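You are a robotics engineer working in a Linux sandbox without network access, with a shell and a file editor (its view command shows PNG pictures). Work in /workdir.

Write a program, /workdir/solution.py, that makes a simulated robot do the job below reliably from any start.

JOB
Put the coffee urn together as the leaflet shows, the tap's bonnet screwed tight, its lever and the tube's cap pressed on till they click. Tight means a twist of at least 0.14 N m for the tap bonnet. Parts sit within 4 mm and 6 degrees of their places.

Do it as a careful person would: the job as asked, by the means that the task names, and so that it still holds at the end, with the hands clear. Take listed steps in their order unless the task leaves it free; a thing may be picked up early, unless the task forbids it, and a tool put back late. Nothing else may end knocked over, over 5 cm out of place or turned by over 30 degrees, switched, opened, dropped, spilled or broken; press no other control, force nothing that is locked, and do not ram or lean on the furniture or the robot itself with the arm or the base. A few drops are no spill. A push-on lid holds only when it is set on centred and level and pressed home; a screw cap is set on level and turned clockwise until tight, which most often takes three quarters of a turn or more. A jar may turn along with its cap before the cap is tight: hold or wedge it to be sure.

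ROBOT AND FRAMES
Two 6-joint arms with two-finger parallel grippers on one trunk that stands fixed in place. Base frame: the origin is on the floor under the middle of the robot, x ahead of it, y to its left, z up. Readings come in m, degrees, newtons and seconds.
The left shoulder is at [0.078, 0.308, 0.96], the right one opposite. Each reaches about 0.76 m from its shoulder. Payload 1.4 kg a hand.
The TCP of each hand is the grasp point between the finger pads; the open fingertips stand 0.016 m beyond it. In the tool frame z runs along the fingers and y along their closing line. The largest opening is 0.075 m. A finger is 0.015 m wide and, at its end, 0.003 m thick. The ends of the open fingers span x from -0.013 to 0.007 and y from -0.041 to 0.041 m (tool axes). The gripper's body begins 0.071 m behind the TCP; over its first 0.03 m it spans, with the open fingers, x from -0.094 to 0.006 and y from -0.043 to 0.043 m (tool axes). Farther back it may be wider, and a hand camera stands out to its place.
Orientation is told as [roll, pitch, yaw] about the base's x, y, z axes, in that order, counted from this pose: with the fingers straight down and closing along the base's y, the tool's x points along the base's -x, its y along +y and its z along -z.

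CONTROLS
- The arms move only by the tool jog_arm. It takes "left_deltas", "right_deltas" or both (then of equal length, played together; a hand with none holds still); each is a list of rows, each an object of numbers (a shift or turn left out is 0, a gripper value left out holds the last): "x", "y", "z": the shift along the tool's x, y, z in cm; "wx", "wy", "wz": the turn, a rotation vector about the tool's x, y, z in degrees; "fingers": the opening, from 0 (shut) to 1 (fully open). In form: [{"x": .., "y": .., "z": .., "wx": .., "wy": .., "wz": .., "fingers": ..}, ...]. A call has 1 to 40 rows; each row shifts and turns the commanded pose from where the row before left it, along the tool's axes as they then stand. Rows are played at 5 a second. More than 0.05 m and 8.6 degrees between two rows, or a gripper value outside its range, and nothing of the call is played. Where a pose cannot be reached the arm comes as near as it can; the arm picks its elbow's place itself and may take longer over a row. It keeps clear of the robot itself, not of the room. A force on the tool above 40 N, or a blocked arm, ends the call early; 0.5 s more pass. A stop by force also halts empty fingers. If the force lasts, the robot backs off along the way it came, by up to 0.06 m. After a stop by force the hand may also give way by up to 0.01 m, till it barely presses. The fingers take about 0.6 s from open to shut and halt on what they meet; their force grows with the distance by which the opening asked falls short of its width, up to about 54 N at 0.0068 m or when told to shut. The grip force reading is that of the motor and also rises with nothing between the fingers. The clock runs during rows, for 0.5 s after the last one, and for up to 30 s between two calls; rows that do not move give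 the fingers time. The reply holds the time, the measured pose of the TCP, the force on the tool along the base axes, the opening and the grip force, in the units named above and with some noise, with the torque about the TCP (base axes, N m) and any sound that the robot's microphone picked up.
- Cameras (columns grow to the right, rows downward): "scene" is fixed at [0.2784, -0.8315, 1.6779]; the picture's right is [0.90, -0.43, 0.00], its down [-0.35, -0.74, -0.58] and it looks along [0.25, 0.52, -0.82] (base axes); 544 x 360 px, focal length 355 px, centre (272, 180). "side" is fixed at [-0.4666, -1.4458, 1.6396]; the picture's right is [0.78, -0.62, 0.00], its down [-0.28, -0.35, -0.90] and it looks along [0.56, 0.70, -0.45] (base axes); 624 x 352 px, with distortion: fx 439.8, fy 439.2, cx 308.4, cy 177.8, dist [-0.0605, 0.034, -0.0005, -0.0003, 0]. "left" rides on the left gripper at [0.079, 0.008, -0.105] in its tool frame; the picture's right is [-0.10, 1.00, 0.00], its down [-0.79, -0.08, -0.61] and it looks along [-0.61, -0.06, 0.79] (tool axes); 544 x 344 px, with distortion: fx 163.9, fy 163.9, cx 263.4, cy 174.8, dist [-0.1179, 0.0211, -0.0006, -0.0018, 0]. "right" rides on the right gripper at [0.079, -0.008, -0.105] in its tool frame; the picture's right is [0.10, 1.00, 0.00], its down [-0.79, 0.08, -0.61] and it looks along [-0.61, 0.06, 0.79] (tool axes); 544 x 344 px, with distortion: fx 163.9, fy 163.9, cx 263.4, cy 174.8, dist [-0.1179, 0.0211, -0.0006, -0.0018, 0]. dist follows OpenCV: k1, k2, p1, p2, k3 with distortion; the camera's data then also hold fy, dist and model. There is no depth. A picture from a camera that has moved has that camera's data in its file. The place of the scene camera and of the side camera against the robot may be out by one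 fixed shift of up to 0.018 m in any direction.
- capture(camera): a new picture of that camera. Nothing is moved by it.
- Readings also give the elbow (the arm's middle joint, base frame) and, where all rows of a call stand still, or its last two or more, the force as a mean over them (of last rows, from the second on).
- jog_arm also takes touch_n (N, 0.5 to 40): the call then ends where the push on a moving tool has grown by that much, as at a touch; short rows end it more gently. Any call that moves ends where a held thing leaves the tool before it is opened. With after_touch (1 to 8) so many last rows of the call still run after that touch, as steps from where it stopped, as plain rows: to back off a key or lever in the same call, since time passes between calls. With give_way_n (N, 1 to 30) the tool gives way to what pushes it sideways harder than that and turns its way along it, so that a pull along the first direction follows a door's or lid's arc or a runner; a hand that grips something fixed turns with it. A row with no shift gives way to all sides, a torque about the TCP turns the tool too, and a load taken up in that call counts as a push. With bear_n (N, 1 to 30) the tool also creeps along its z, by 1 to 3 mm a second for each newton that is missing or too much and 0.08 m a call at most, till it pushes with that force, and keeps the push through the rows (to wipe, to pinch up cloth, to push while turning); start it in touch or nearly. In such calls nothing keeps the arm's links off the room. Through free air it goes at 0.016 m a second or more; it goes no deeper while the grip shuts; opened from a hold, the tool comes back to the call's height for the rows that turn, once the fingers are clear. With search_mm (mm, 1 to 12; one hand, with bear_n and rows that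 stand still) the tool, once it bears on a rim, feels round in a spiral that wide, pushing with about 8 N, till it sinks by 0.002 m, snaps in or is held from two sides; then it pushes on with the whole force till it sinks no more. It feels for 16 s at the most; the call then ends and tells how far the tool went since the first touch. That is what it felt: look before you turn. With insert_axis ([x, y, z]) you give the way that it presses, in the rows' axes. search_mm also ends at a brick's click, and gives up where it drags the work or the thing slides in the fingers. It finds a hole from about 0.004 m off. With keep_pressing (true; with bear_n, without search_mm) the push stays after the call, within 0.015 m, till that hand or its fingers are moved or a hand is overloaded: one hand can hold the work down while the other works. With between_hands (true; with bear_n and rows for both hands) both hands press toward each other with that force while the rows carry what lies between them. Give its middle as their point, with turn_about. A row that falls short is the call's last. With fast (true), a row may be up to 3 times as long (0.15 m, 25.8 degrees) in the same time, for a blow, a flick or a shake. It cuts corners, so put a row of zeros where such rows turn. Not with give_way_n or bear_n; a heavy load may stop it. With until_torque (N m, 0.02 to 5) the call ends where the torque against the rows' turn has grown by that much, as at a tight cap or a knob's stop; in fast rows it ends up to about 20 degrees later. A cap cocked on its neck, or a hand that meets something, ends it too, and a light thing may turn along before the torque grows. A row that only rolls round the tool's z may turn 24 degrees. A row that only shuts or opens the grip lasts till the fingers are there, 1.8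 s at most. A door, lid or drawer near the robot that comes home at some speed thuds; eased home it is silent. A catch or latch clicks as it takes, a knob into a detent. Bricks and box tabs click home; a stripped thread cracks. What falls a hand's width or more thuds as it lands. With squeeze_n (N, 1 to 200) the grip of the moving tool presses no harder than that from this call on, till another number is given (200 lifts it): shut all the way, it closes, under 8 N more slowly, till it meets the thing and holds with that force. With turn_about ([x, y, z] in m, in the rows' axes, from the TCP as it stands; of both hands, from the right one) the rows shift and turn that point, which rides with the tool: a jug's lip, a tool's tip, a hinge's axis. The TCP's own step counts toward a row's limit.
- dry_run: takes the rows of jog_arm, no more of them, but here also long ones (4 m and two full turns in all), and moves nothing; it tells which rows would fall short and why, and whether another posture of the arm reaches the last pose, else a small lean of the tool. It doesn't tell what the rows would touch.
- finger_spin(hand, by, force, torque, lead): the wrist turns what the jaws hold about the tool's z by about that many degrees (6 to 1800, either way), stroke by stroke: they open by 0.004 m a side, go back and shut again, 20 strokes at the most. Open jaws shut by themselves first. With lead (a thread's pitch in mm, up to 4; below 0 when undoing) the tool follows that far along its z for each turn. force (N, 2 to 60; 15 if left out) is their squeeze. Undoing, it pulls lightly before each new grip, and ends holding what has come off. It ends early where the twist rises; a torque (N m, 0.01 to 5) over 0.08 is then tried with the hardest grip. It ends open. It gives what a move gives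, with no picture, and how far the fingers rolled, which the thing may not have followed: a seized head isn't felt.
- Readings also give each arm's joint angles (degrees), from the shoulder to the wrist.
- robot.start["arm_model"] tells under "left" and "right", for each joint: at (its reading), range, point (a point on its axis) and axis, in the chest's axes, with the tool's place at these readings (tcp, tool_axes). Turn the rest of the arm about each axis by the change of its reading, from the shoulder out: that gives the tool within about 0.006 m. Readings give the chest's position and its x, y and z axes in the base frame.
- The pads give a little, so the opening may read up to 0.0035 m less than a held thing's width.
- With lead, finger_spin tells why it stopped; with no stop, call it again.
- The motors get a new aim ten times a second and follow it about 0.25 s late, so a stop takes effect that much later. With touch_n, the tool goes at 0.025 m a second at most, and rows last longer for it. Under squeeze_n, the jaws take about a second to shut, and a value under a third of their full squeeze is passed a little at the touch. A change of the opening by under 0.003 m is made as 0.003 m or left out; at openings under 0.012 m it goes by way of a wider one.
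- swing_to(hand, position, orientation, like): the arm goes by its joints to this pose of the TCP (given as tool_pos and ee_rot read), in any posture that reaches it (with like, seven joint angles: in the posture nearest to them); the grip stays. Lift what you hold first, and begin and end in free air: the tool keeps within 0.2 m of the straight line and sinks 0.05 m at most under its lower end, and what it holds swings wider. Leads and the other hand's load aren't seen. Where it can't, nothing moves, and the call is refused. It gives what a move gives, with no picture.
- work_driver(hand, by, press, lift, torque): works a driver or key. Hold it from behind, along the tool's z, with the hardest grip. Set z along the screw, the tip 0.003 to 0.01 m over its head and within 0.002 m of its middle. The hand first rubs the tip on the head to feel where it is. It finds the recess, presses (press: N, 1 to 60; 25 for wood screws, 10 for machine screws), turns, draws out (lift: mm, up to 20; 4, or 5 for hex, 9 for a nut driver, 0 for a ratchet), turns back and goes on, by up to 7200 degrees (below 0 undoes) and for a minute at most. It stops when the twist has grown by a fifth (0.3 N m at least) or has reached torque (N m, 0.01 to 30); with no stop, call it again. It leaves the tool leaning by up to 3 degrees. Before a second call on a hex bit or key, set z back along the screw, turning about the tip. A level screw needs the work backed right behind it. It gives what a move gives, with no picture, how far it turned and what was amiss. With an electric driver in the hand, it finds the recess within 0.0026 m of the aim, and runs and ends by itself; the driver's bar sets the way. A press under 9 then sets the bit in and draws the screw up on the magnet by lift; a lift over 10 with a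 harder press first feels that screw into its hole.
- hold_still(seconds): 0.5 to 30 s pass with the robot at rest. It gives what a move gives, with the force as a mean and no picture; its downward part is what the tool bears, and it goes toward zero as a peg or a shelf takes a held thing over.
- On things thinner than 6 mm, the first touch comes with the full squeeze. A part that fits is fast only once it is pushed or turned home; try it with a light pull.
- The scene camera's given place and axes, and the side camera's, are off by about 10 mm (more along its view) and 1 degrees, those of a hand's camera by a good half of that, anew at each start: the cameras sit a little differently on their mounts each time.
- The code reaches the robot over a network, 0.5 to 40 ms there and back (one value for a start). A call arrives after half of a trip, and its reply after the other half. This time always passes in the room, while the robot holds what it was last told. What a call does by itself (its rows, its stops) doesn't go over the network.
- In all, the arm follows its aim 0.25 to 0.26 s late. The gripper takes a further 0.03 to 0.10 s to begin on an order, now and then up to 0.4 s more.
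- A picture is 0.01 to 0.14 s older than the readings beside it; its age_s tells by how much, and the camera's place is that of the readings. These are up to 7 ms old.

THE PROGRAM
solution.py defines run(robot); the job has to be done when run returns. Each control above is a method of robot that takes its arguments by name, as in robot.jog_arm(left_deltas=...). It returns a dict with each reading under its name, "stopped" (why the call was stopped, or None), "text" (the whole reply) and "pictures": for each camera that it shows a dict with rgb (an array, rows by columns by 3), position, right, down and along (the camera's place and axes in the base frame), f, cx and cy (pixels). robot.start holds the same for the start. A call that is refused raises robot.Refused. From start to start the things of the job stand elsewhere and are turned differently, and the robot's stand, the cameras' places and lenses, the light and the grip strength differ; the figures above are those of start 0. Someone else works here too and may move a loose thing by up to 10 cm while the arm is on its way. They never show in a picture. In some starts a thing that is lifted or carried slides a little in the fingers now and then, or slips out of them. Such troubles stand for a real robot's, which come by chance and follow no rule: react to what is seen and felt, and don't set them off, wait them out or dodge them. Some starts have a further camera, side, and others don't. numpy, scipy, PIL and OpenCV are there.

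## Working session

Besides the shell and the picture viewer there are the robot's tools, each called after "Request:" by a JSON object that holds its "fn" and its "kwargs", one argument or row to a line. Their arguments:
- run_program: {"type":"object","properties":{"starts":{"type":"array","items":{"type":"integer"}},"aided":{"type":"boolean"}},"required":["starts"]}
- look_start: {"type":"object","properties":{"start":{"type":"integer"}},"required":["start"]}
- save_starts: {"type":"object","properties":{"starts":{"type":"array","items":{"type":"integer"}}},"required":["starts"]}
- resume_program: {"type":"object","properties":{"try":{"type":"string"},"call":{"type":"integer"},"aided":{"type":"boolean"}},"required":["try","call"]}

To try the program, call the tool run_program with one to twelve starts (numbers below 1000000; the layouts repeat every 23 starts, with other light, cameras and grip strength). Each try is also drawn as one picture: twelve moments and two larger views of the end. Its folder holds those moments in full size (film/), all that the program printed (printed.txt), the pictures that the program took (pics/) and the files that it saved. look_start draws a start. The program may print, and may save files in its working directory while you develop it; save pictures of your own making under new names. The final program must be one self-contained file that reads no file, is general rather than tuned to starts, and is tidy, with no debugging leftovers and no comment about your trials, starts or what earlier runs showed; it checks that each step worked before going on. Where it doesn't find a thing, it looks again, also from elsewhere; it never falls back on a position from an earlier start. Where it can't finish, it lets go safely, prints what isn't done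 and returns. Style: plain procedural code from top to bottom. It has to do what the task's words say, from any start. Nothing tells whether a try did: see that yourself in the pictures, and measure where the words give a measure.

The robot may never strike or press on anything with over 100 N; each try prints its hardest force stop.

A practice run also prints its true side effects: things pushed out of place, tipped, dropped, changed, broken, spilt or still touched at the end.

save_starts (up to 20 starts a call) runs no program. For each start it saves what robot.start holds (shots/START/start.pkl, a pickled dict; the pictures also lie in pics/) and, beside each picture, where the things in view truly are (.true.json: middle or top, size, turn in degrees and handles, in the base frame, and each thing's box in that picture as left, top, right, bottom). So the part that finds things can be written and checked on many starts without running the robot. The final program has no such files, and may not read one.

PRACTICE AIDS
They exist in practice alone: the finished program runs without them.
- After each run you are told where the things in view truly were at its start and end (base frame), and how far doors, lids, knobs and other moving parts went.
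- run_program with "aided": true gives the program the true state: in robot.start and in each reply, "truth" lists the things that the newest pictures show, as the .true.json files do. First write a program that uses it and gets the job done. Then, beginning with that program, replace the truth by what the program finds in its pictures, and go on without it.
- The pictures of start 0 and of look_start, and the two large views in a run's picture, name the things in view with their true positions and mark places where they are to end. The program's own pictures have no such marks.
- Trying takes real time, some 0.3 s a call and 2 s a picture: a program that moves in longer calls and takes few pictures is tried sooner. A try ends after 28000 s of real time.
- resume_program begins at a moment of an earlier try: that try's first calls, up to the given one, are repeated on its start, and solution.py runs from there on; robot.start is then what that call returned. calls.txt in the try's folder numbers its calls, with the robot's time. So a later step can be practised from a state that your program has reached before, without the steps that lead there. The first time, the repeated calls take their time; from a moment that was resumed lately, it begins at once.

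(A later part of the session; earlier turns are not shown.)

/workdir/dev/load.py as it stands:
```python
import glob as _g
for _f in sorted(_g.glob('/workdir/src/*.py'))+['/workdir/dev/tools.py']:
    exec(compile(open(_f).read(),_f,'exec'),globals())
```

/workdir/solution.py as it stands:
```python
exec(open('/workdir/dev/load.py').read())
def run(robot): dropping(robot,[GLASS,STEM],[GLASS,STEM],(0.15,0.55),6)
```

```bash
cd /workdir && ls src && wc -l src/*.py && cat src/f_survey.py | cut -c1-200
```

```text
a_geometry.py
b_shapes.py
c_state.py
d_vision.py
d_vision2.py
e_motion.py
f_survey.py
g_handle.py
h_put.py
i_urn.py
j_main.py
  149 src/a_geometry.py
   65 src/b_shapes.py
  220 src/c_state.py
  256 src/d_vision.py
   87 src/d_vision2.py
  237 src/e_motion.py
  331 src/f_survey.py
  204 src/g_handle.py
  194 src/h_put.py
  167 src/i_urn.py
   90 src/j_main.py
 2000 total


# ---------------------------------------------------------------- looking round

def station(hand, outward):
    """Joint angles high above all things, from which the hand's camera looks down over the table."""
    tool = shift(*shoulder(hand)) @ turn("z", SIDE[hand] * outward) @ shift(0.29, 0, 0.15) @ pointing(0, 24)
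    return joints_for(hand, tool)


def park(hand, outward):
    """Go to this station, or to the nearest one that has room for the hand's load."""
    q = station(hand, outward + np.array([0, 15, -15, 30, -30, 45, -45, 60, 75]))
    travel(hand, q[np.argmax(np.minimum(clearance(hand, q, room(arm=OTHER[hand]), tool_balls(hand)), 0.03))])


def look_round(outward_angles):
    """Pictures from both hands, each at these stations."""
    pictures = []
    for hand in SIDE:
        if hand not in HELD:
            set_fingers(hand, 0.014)
        park(hand, outward_angles[-1])
    for hand in SIDE:
        for outward in outward_angles:
            park(hand, outward)
            pictures.append(photograph(hand))
    return pictures


def viewpoints(hand, point, distance):
    """Joint angles, clear of everything, from which the hand's camera sees the point from this far; and the camera's places."""
    tools = pointing(np.arange(0.0, 360, 15), np.arange(-10.0, 61, 10)[:, None]).reshape(-1, 4, 4)
    camera = POSE[f"{hand} camera"]
    tools[:, :3, 3] = point - carry(tools @ camera, distance * unit(np.array([[0, -0.45, 1]])))[:, 0]
    q, eyes, solids = aim(hand, tools), (tools @ camera)[:, :3, 3], room(arm=OTHER[hand])
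    usable = (slack(q) > 3) & (eyes[:, 2] > point[2] + 0.2 * distance) & ~hidden(solids, point + 0.02 * UP, eyes)
    usable[usable] = clearance(hand, q[usable], solids, tool_balls(hand)) > 0.03
    return q[usable], eyes[usable]


def look_about(point):
    """Pictures of a place from near by, from several sides."""
    pictures, taken = [], np.array([[0.0, 0.0, 9.0]])
    for hand in [hand for hand in SIDE if hand not in HELD]:
        park(OTHER[hand], 45)
        q, eyes = viewpoints(hand, point, 0.3)
        for _ in range(min(2, len(q))):
            k = np.argmax(np.minimum(length(eyes[:, None] - taken).min(1), 0.2) + 0.5 * eyes[:, 2] - length(q - angles(hand)) / 2000)
            travel(hand, q[k], 0.03)
            pictures.append(photograph(hand))
            taken = np.r_[taken, eyes[k:k + 1]]
    return pictures


def nearest_first(pictures, name):
    def distance(picture):
        recall(picture)
        return length(relative(picture["camera"], name)[0][:3, 3])
    return sorted(pictures, key=distance)


def agreement(name, pose, covariance, pictures, solids):
    """How well the thing would agree with the nearest pictures if it stood about at this pose."""
    kept, shares = keep_beliefs(), []
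    believe(name, pose, covariance)
    for picture in nearest_first(pictures, name):
        recall(picture)
        found = trial(picture, name, solids) if len(shares) < 4 else None
        shares += [found["share"]] if found else []
    restore_beliefs(kept)
    return (sum(shares) + 0.3) / (len(shares) + 0.6)


def confirm(names, pictures, solids=None):
    """Correct the filter by these things, taking the clearest views first. Gives for each camera the shares of the edges that agree."""
    def clearness(view):
        recall(view[0])
        found = trial(*view, solids)
        return (found["share"] - SEEN) * np.sqrt(found["count"]) if found else -np.inf

    shares = {picture["camera"]: [] for picture in pictures}
    for picture, name in sorted([(picture, name) for picture in pictures for name in names], key=clearness, reverse=True):
        recall(picture)
        shares[picture["camera"]].append(observe(picture, name, solids))
    return shares


def realign(hand, pictures):
    """Learn an arm's errors anew from the things on the table."""
    names = [name for name in SEARCH if sure(name) and ON[name] is None]
    doubt_the_arm(hand)
    for name in names:
        add_doubt(name, doubt(3, 0, 0, 0, POSE[name]))
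    confirm(names, [picture for picture in pictures if ON[picture["camera"]] == hand])


def urn_yaw(pictures):
    """By how much the urn has to be turned for its tap and handles to agree best with the pictures."""
    yaws, merit = np.arange(0.0, 360, 3), np.zeros(120)
    samples = edge_samples(SHAPES[URN][len(URN_BODY):], 0.007)
    for picture in pictures:
        recall(picture)
        poses = relative(picture["camera"], URN)[0] @ turn("z", yaws)
        scores, shows, _ = edge_scores(picture, samples, poses, 2)
        for k in np.flatnonzero(shows.any(1)):
            merit[k] += ((scores[k] - 0.15) * shows[k] * unhidden(picture, URN, samples, poses[k])).sum()
    return yaws[merit.argmax()]


def loaded_board():
    return SHAPES[BOARD] + [solid for name, pose in ON_BOARD.items() if ON.get(name, BOARD) == BOARD for solid in placed(SHAPES[name], pose)]


# How a thing is sought: the grid's step, how far two pictures may differ about its place (m), the turns to try,
# and the share of its edges that must agree.
SEARCH = {URN: (0.012, 0.036, [0.0], 0.6), SPREADER: (0.008, 0.016, [0.0], 0.7), LID: (0.008, 0.016, [0.0], 0.7), BASKET: (0.006, 0.012, [0.0], 0.62),
          LEAFLET: (0.025, 0.0, np.arange(-150.0, 20, 7), 0.68), BOARD: (0.014, 0.014, np.arange(0.0, 360, 10), 0.6),
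          STEM: (0.006, 0.006, [0.0], 0.6), CAP: (0.005, 0.005, [0.0], 0.78), BONNET: (0.005, 0.005, [0.0], 0.78)}


def find(name, pictures):
    step, blur, yaws, enough = SEARCH[name]
    solids = {URN: URN_BODY, BOARD: loaded_board()}.get(name, SHAPES[name])
    candidates = seek(name, pictures, URN_BASE if name == URN else solids, step, yaws, blur)
    if name in POSE:
        candidates.append(upright(pose_of(name)))
    covariance = doubt(1000 * (blur + step / 2), 0.3, 0.1, (yaws[1] - yaws[0]) * 0.6 if len(yaws) > 1 else 0)
    merits = [agreement(name, pose, covariance, pictures, solids) for pose in candidates]
    if max(merits, default=0) > enough - 0.02 * NOW["setbacks"]:
        believe(name, candidates[int(np.argmax(merits))], covariance)
        shares = confirm([name], pictures, solids)
        if name == URN:
            believe(URN, POSE[URN] @ turn("z", urn_yaw(pictures)), doubt(5, 0.3, 0.1, 4))
            shares = confirm([URN], pictures)
        if name == BOARD:
            for part in [part for part in ON_BOARD if part not in ON]:
                believe(part, ON_BOARD[part], doubt(0.7, 0.3, 0.5, 2 * (part == LEVER)), BOARD)
        ASTRAY.discard(name)
        for hand in SIDE if name in (URN, SPREADER, LID, BOARD) else ():
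            own = np.array(shares[f"{hand} camera"])
            if (own < ABSENT).sum() >= max(2, (own >= SEEN).sum()):
                realign(hand, pictures)
    take_readings(NOW["reading"])


# How a part may come to rest: the lean of its axis, and its turn about that axis.
ASKEW, PROPPED = ([(lean, 0) for lean in range(2, most, 2)] for most in (30, 90))
RESTS = {PLUNGER: [(99, 0), (90, 0)], SPRING: [(90, 0)], BONNET: [(90, 0)], LEVER: [(98, 0), (90, 90)], CAP: [(90, 0)],
         GLASS: [(90, 0)] * 20 + PROPPED, STEM: [(97, 0)] * 20 + PROPPED, BASKET: ASKEW, SPREADER: ASKEW, LID: ASKEW}


def over(name, points):
    """Which of the points lie over the body of the urn or of the board."""
    x, y, _ = np.abs(carry(inverse(pose_of(name)), points)).T
    half_x, half_y, _, radius, _ = SHAPES[name][0]["size"]
    return (x < half_x) & (y < half_y) & (np.hypot(x, y) < radius)


def rest(name, lean, spin):
    """The pose of a part that rests so on the spot below its middle."""
    pose = turn("y", lean) @ turn("z", spin) @ shift(z=-HEIGHT[name] / 2)
    return shift(z=-carry(pose, SKINS[name])[:, 2].min()) @ pose


def believe_resting(name, pose):
    believe(name, pose, doubt(4, 0.3, 0.1, 4 * (lies(pose) or name == LEVER), pose))


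def resting(name, place, spread, count):
    """Random poses in which a part may have come to rest round this place: on the table, the board or the urn."""
    rests = [rest(name, *way) for way in [(0, 0)] * min(len(RESTS[name]), 4) + RESTS[name]]
    spots = standing(*place[:2], RANDOM.uniform(0, 360, count)) @ standing(RANDOM.exponential(spread, count), 0, RANDOM.uniform(0, 360, count), 0)
    if sure(BOARD):
        spots[:, 2, 3] += over(BOARD, spots[:, :3, 3]) * RANDOM.choice([HEIGHT[BOARD], ON_BOARD.get(name, shift())[2, 3]], count)
    if sure(URN) and name in INNER:
        spots[:, 2, 3] += over(URN, spots[:, :3, 3]) * (SEATS[name][0][2, 3] + RANDOM.uniform(-15, SEATS[name][1] + 20, count) / 1000)
    return spots @ RANDOM.choice(rests, count)


def likeliest(name, pictures, poses, step):
    """The few unlike ones among these poses, within reach, that agree best with the pictures."""
    poses = poses[np.min([length(poses[:, :2, 3] - shoulder(hand)[:2]) for hand in SIDE], 0) < 0.85]
    total, ends = 0, carry(poses, np.outer([0, max(HEIGHT[name], 0.06)], UP))
    for picture in pictures:
        recall(picture)
        total = total + likeness(unexplained(picture, (URN,) + INNER if name in INNER else (BOARD,)), SHAPES[name], poses, step)
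    merit, best = total[0] / (total[1] + 1.5), []
    for _ in range(6):
        best.append(poses[merit.argmax()])
        merit[length(ends - ends[merit.argmax()]).max(1) < 5 * step] = -1
    return best


def settle(name, pose, pictures):
    """Believe a part to rest about at this pose and fit it to the nearest pictures. Gives the share of its edges that then agree,
    and none if it would be inside another thing."""
    level = pose[2, 3] < TABLE + 0.05 and (lies(pose) or pose[2, 2] > 0.9999)
    believe_resting(name, pose) if level else believe(name, pose, doubt(3, 3, 3, 0))
    used, shares = [], []
    for picture in nearest_first(pictures, name):
        recall(picture)
        used += [picture] if len(used) < 5 and observe(picture, name) >= 0 else []
    for picture in used:
        recall(picture)
        shares += [found["share"] for found in [trial(picture, name)] if found]
    if level and np.mean(distances(room({name: None}), carry(shift(z=0.005) @ POSE[name], SKINS[name])) < 0) > 0.2:
        return 0.0
    return (sum(shares) + 0.1) / (len(shares) + 0.4) + 0.03 * level


def recover(name, pictures):
    """Seek a part that was lost, however it may lie now: first far round its last place, then from close by."""
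    last = [pose_of(name)] + [pose_of(URN) @ SEATS[name][0] @ shift(z=(name in FASTENED) * SEATS[name][2] / 1000)] * int(off_seat(name)[0] < 20)
    best, middle = last[0], np.array([[0, 0, HEIGHT[name] / 2]])
    for spread, count, step in ((0.1, 120000, 0.006), (0.008, 20000, 0.003)):
        place = carry(best, middle)
        pictures += look_about(np.r_[place[0, :2], TABLE + 0.02 + 0.24 * over(URN, place)])
        candidates = last + [best] + likeliest(name, pictures[-11:], resting(name, place[0], spread, count), step)
        merits = []
        for pose in candidates:
            kept = keep_beliefs()
            merits.append(settle(name, pose, pictures))
            restore_beliefs(kept)
        best, found = candidates[int(np.argmax(merits))], max(merits) > 0.68 - 0.02 * NOW["setbacks"]
        if found:
            believe_resting(name, best)
        take_readings(NOW["reading"])
    if found:
        settle(name, best, pictures)
        ASTRAY.discard(name)
        take_readings(NOW["reading"])


def search(pictures=(), doubted=()):
    """Find what is astray, the large things first: they also show how the cameras truly look. Look again from elsewhere
    if need be. A thing that is only doubted stays where it was unless it is found at another place."""
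    pictures = list(pictures)
    ASTRAY.update(doubted)
    for stations in ([-40, 0, 45], [-20, 20, 70], [-50, -10, 35]):
        if ASTRAY:
            pictures += look_round(stations) + [photograph("scene")]
            lost = [name for name in GRIPS if name in ASTRAY and name in POSE and name not in doubted]
            for name in [name for name in SEARCH if name in ASTRAY and name not in lost]:
                find(name, pictures)
            ASTRAY.difference_update(doubted)
            for name in lost:
                recover(name, pictures)
    ASTRAY.discard(LEAFLET)


def survey():
    pictures = [prepare(hand, NOW["robot"].start["pictures"][hand]) for hand in SIDE]
    for picture, hand in zip(pictures, SIDE):
        observe(picture, hand)
        mask_the_hand(picture)
    ASTRAY.update(SEARCH)
    search(pictures)


def note_the_table():
    """The table is known to be there between the things that stand on it."""
    points = np.concatenate([carry(pose, SKINS[name]) for name, pose in placed_things().items()])
    NOW["table"] = ConvexHull(points[points[:, 2] < TABLE + 0.03, :2]).equations


def on_table(points):
    """How far within the table's known part the points lie."""
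    return -(points[..., :2] @ NOW["table"][:, :2].T + NOW["table"][:, 2]).max(-1)


def slipping(name, down, across, degrees):
    """The covariance of a thing that may slide (mm) and swivel between the pads."""
    gravity = np.r_[pose_of(ON[name])[2, :3] * [1, 0, 1], 0, 0, 0] * down / 1000
    to_thing = adjoint(inverse(POSE[name]) @ shift(z=GRIPS[name][2] / 1000))
    return to_thing @ (np.diag([across / 1000, 0, across / 1000, 0, np.radians(degrees), 0]) ** 2 + np.outer(gravity, gravity)) @ to_thing.T


def watch_load(picture, name):
    """Follow a thing between the pads. It may have slid down, and perhaps swivelled, which only the long things show well."""
    add_doubt(name, doubt(0.1, 0.1, 0.1, 0) + slipping(name, 0.2, 0.1, 0.4))
    below = {LEVER: -1, BONNET: 0.4, CAP: 0.4, BASKET: 0.6, SPREADER: 0.6, LID: 0.6}.get(name, 0.85)
    moves = [(slipping(name, 5, 0.3, 0.7), 0.85), (slipping(name, 5, 0.5, 4), below), (slipping(name, 5, 2, 12), below)]
    return np.nan if name == SPRING else observe(picture, name, IN_HAND.get(name), moves)


def look(hand, *first):
    """Take a picture with the hand's camera and correct the filter by all that it shows, these things first.
    Gives for each thing the share of its edges that agree."""
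    picture, shares = photograph(hand), {}
    in_sight = [name for name in SHAPES if sure(name) and name != LEAFLET and (ON[name] != URN or name in (BONNET, LEVER, GLASS, CAP))]
    for name in dict.fromkeys(list(first) + in_sight):
        solids = UP_CLOSE.get(name) if length(relative(hand, name)[0][:3, 3]) < 0.2 and not lies(pose_of(name)) else None
        moves = [(doubt(3, 0, 0, 2) if name == URN else doubt(8, 0, 0, 0, POSE[name]), 0.85)] * (name in first and ON[name] is None)
        shares[name] = watch_load(picture, name) if ON[name] == hand else observe(picture, name, solids, moves)
    return shares


def lose(name):
    ASTRAY.add(name)
    raise Trouble(f"the {name} is not where it was")


def expect(hand, name):
    """Less is asked of the urn: it mirrors what is round it."""
    if not look(hand, name)[name] >= (0.75 * SEEN if name == URN else SEEN):
        lose(name)


def sight(hand, name, point, toward, enough):
    """Make sure of a thing by a look or two at this point of it, on the way toward these joint angles. False if it is not there."""
    (q, eyes), shares = viewpoints(hand, point, 0.28), []
    while len(q) and len(shares) < 2 and not any(share >= enough for share in shares):
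        k = np.argmin(length(q - toward))
        travel(hand, q[k])
        shares.append(look(hand, name)[name])
        q, eyes = (v[length(eyes - eyes[k]) > 0.1] for v in (q, eyes))
    return not (shares and all(share < enough for share in shares))


def take_stock():
    """Go up and look over the table; seek anew what is not where it was."""
    for hand in SIDE:
        park(hand, 0)
    left, right = look("left"), look("right")
    doubted = {name for name in left if ON[name] is None and POSE[name][2, 3] < TABLE + 0.005 and np.fmax(left[name], right[name]) < SEEN}
    search(doubted=doubted | {ON[name] for name in ASTRAY if ON.get(name) == BOARD})
    if not sure(URN):
        raise Trouble("the urn is not found")
    if "table" not in NOW:
        note_the_table()
```

```bash
cd /workdir && cat dev/rb.sh && cat dev/rb.py 2>/dev/null | cut -c1-200; ls /tmp/rb | head -5; cat dev/build.sh
```

```text
#!/bin/bash
# rb.sh PATTERN TAG [patch]
export OMP_NUM_THREADS=1 OPENBLAS_NUM_THREADS=1
cd /workdir
python3 dev/rb.py "$1" 0 2 $3 > /tmp/rb_$2.0 2>&1 &
python3 dev/rb.py "$1" 1 2 $3 > /tmp/rb_$2.1 2>&1
wait; sort /tmp/rb_$2.[01] > /tmp/rb_$2.txt; awk '{split($1,a,"_"); c[a[1]" "$2]++; t+=$NF} END{for(k in c) print k, c[k]; print "mean s", t/NR}' /tmp/rb_$2.txt | sort | tr '\n' ';' | cut -c1-600
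# search benchmark: python3 dev/rb.py PATTERN k n [patch.py]
import sys,os; os.environ['KIN']='1'
args=sys.argv[1:]
exec(open('/workdir/dev/load.py').read())
if len(args)>3: exec(open(args[3]).read())
def look_about(point): return []
START=pickle.load(open('/tmp/rb_start.pkl','rb'))
for f in sorted(sum([glob.glob('/tmp/rb/'+p+'*') for p in args[0].split(',')],[]))[int(args[1])::int(args[2])]:
    c=pickle.load(open(f,'rb')); name=c['name']; begin(Fake(START)); restore(c['run'],c['ck']); P=[]
    for s in c['shots']: take_readings(s['read']); P.append(prepare(s['cam'],s))
    NOW['setbacks']=2; t0=time.time(); last=pose_of(name)[:2,3]; recover(name,P); Q=pose_of(name); t=np.array(c['truth']['centre'])
    err=length(carry(Q,np.array([[0,0,HEIGHT[name]/2]]))[0]-t)
    print(f[8:-4],'MISS' if not sure(name) else 'ok' if err<0.016 else 'FALSE','%.0fmm'%(1000*err),'from last %.2f'%length(t[:2]-last),'from urn %.2f'%length(t[:2]-pose_of(URN)[:2,3]),'z %.3f'%(t[2]-T
basket_048_start41_180.pkl
basket_048_start41_217.pkl
basket_048_start8_130.pkl
basket_050_start35_354.pkl
basket_050_start41_169.pkl
#!/bin/bash
cat /workdir/src/*.py > /workdir/solution.py; cd /workdir; python3 -c "import solution" && wc solution.py
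```

```bash
cd /workdir && cat src/d_vision2.py | cut -c1-200; (timeout 560 dev/rb.sh "stem" base; cut -c1-120 /tmp/rb_base.txt) 2>&1 | head -50
```

```text
# ---------------------------------------------------------------- finding and following the things

SEEN, ABSENT = 0.55, 0.33   # shares of a thing's edges that agree with a picture


def recall(picture):
    """Let the filter's arms stand as they did when the picture was taken."""
    for hand in SIDE:
        set_angles(hand, picture["angles"][hand])


def trial(picture, name, solids=None, move=0.0):
    """Fit a thing where the filter expects it; it may also have made a move of this covariance."""
    expected, matrix = relative(picture["camera"], name)
    return fit(picture, name, expected, matrix @ NOW["doubt"] @ matrix.T + move, solids)


def observe(picture, name, solids=None, moves=()):
    """Correct the filter by a thing in a picture. Gives the share of its edges that agree, and nan if it is out of sight.
    Each move is a covariance and the merit below which it is tried; the thing has made it if that fits much better."""
    def merit(fitted):
        return fitted["share"] - 0.012 * fitted["surprise"]

    found, made, least = trial(picture, name, solids), None, 0.72 if name != URN and ON.get(name) is None else 0.58
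    if found is None or name == URN and found["count"] < 60:
        return np.nan
    for move, below in moves:
        other = trial(picture, name, solids, move) if merit(found) < below else None
        if other and other["count"] > 0.7 * found["count"] and merit(other) > max(least, merit(found) + 0.08):
            found, made = other, move
    if found["share"] < SEEN or found["surprise"] > 25:
        return min(found["share"], 0.9 * SEEN)
    if made is not None:
        add_doubt(name, made)
    weight = np.linalg.solve(found["weight"] @ doubt(0.2, 0.2, 0.1, 0.1) + np.eye(6), found["weight"])
    correct(picture["camera"], name, found["pose"], weight, found["ahead"])
    return found["share"]


def unexplained(picture, but=()):
    """The picture with the arms and the known things blanked out."""
    clear, back = picture["clear"].copy(), inverse(pose_of(picture["camera"]))
    solids = [(pose_of(other), solid) for other in SHAPES if sure(other) and other not in but for solid in SHAPES[other]]
    solids += [(np.eye(4), solid) for hand in SIDE if ON[picture["camera"]] != hand for solid in arm_solids(hand, angles(hand))]
    for pose, solid in solids:
        blank(picture, clear, carry(back @ pose, skin(solid)), 1)
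    return dict(picture, clear=clear)


def likeness(picture, solids, poses, step):
    """For each pose in the room: the share of the edges that agree with the picture, and the share that is in view."""
    seen, result = (inverse(pose_of(picture["camera"])) @ poses).astype(np.float32), np.zeros((2, len(poses)))
    samples = edge_samples(solids, 0.006)
    middle = carry(seen, samples["place"].mean(0)[None])[:, 0]
    chosen = np.flatnonzero(colours(np.ones_like(picture["clear"]), project(picture, middle)) > 0)
    for count, share in ((14, 1.0), (70, 0.08)):
        few = {key: value[np.linspace(0, len(value) - 1, count).astype(int)] for key, value in samples.items()}
        chosen = chosen[np.argsort(-result[0, chosen])[:int(share * len(chosen)) + 300]]
        result[0] = 0
        for part in np.array_split(chosen, len(chosen) // 2000 + 1) if len(chosen) else ():
            reach = np.clip(0.7 * step * picture["f"] / length(middle[part]), 1.6, 5)[:, None, None]
            scores, shows, faces = edge_scores(picture, few, seen[part], reach)
            result[:, part] = np.array([(scores * shows).sum(1), shows.sum(1)]) / (faces.sum(1) + 1)
    return result


def seek(name, pictures, solids, step, yaws, blur):
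    """The few poses in reach at which the solids, standing upright, agree best with the pictures."""
    grid = np.stack(np.meshgrid(np.arange(-0.1, 1.0, step), np.arange(-1.05, 1.05, step), yaws, indexing="ij"), -1)
    near = np.min([length(grid[..., :2] - shoulder(hand)[:2]) for hand in SIDE], 0)
    free = (near > 0.15) & (near < (0.95 if name == LEAFLET else 0.85))
    poses = standing(*grid[free].T)
    agree, view, sharp = np.zeros((3,) + free.shape)
    for picture in pictures:
        recall(picture)
        maps = np.zeros((2,) + free.shape)
        maps[:, free] = likeness(unexplained(picture), solids, poses, step)
        size = 2 * int(round(blur / step)) + 1
        agree, view, sharp = agree + maximum_filter(maps[0], (size, size, 1)), view + maps[1], sharp + maps[0]
    merit = ((0.8 * agree + 0.2 * sharp) / (view + 1.5))[free]
    best, least = [], max(0.2, 0.7 * merit.max())
    while merit.max() > least and len(best) < 4:
        best.append(poses[merit.argmax()])
        merit[length(poses[:, :2, 3] - best[-1][:2, 3]) < 0.04] = 0
    return best
mean s 7.88235;stem FALSE 2;stem MISS 16;stem ok 16;
stem_048_start28_264 MISS 82mm from last 0.07 from urn 0.01 z 0.143 tilt 49 7s
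stem_048_start28_302 MISS 82mm from last 0.07 from urn 0.01 z 0.143 tilt 49 8s
stem_050_start28_256 ok 4mm from last 0.34 from urn 0.33 z 0.017 tilt 97 7s
stem_050_start28_284 FALSE 580mm from last 0.34 from urn 0.33 z 0.017 tilt 97 7s
stem_050_start31_367 ok 8mm from last 0.08 from urn 0.20 z 0.066 tilt 63 7s
stem_050_start31_395 ok 9mm from last 0.08 from urn 0.20 z 0.066 tilt 63 7s
stem_050_start34_556 ok 11mm from last 0.11 from urn 0.19 z 0.050 tilt 75 8s
stem_050_start34_579 ok 3mm from last 0.11 from urn 0.19 z 0.050 tilt 75 6s
stem_050_start35_188 ok 6mm from last 0.15 from urn 0.41 z 0.017 tilt 97 8s
stem_050_start41_99 ok 8mm from last 0.08 from urn 0.19 z 0.095 tilt 0 7s
stem_050_start5_108 ok 5mm from last 0.08 from urn 0.28 z 0.017 tilt 97 8s
stem_050_start7_427 ok 7mm from last 0.23 from urn 0.23 z 0.015 tilt 98 8s
stem_050_start7_455 ok 2mm from last 0.23 from urn 0.23 z 0.015 tilt 98 7s
stem_056_start127_63 ok 1mm from last 0.02 from urn 0.32 z 0.095 tilt 0 8s
stem_058_start318_622 MISS 124mm from last 0.10 from urn 0.12 z 0.017 tilt 97 8s
stem_058_start318_648 ok 5mm from last 0.10 from urn 0.12 z 0.017 tilt 97 8s
stem_060_start400_331 MISS 97mm from last 0.08 from urn 0.06 z 0.157 tilt 0 8s
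stem_060_start400_371 MISS 97mm from last 0.08 from urn 0.06 z 0.157 tilt 0 8s
stem_060_start402_869 ok 4mm from last 0.17 from urn 0.20 z 0.017 tilt 97 9s
stem_060_start407_729 MISS 57mm from last 0.03 from urn 0.02 z 0.142 tilt 50 8s
stem_060_start407_810 MISS 140mm from last 0.22 from urn 0.02 z 0.143 tilt 49 11s
stem_060_start407_868 MISS 277mm from last 0.33 from urn 0.02 z 0.143 tilt 49 11s
stem_060_start409_353 ok 6mm from last 0.12 from urn 0.46 z 0.017 tilt 97 8s
stem_060_start411_545 MISS 59mm from last 0.03 from urn 0.02 z 0.147 tilt 24 8s
stem_060_start411_583 MISS 59mm from last 0.03 from urn 0.02 z 0.147 tilt 24 8s
stem_060_start414_840 FALSE 272mm from last 0.09 from urn 0.11 z 0.017 tilt 97 8s
stem_060_start416_329 MISS 123mm from last 0.10 from urn 0.31 z 0.017 tilt 97 8s
stem_060_start416_357 ok 6mm from last 0.10 from urn 0.31 z 0.017 tilt 97 7s
stem_061_start407_193 ok 4mm from last 0.20 from urn 0.43 z 0.015 tilt 98 8s
stem_061_start407_221 MISS 219mm from last 0.20 from urn 0.43 z 0.015 tilt 98 7s
stem_061_start417_206 MISS 120mm from last 0.09 from urn 0.18 z 0.017 tilt 97 9s
stem_061_start417_234 MISS 120mm from last 0.09 from urn 0.18 z 0.017 tilt 97 8s
stem_061_start419_204 MISS 149mm from last 0.13 from urn 0.17 z 0.017 tilt 97 9s
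stem_061_start419_228 MISS 149mm from last 0.13 from urn 0.17 z 0.017 tilt 97 6s
```

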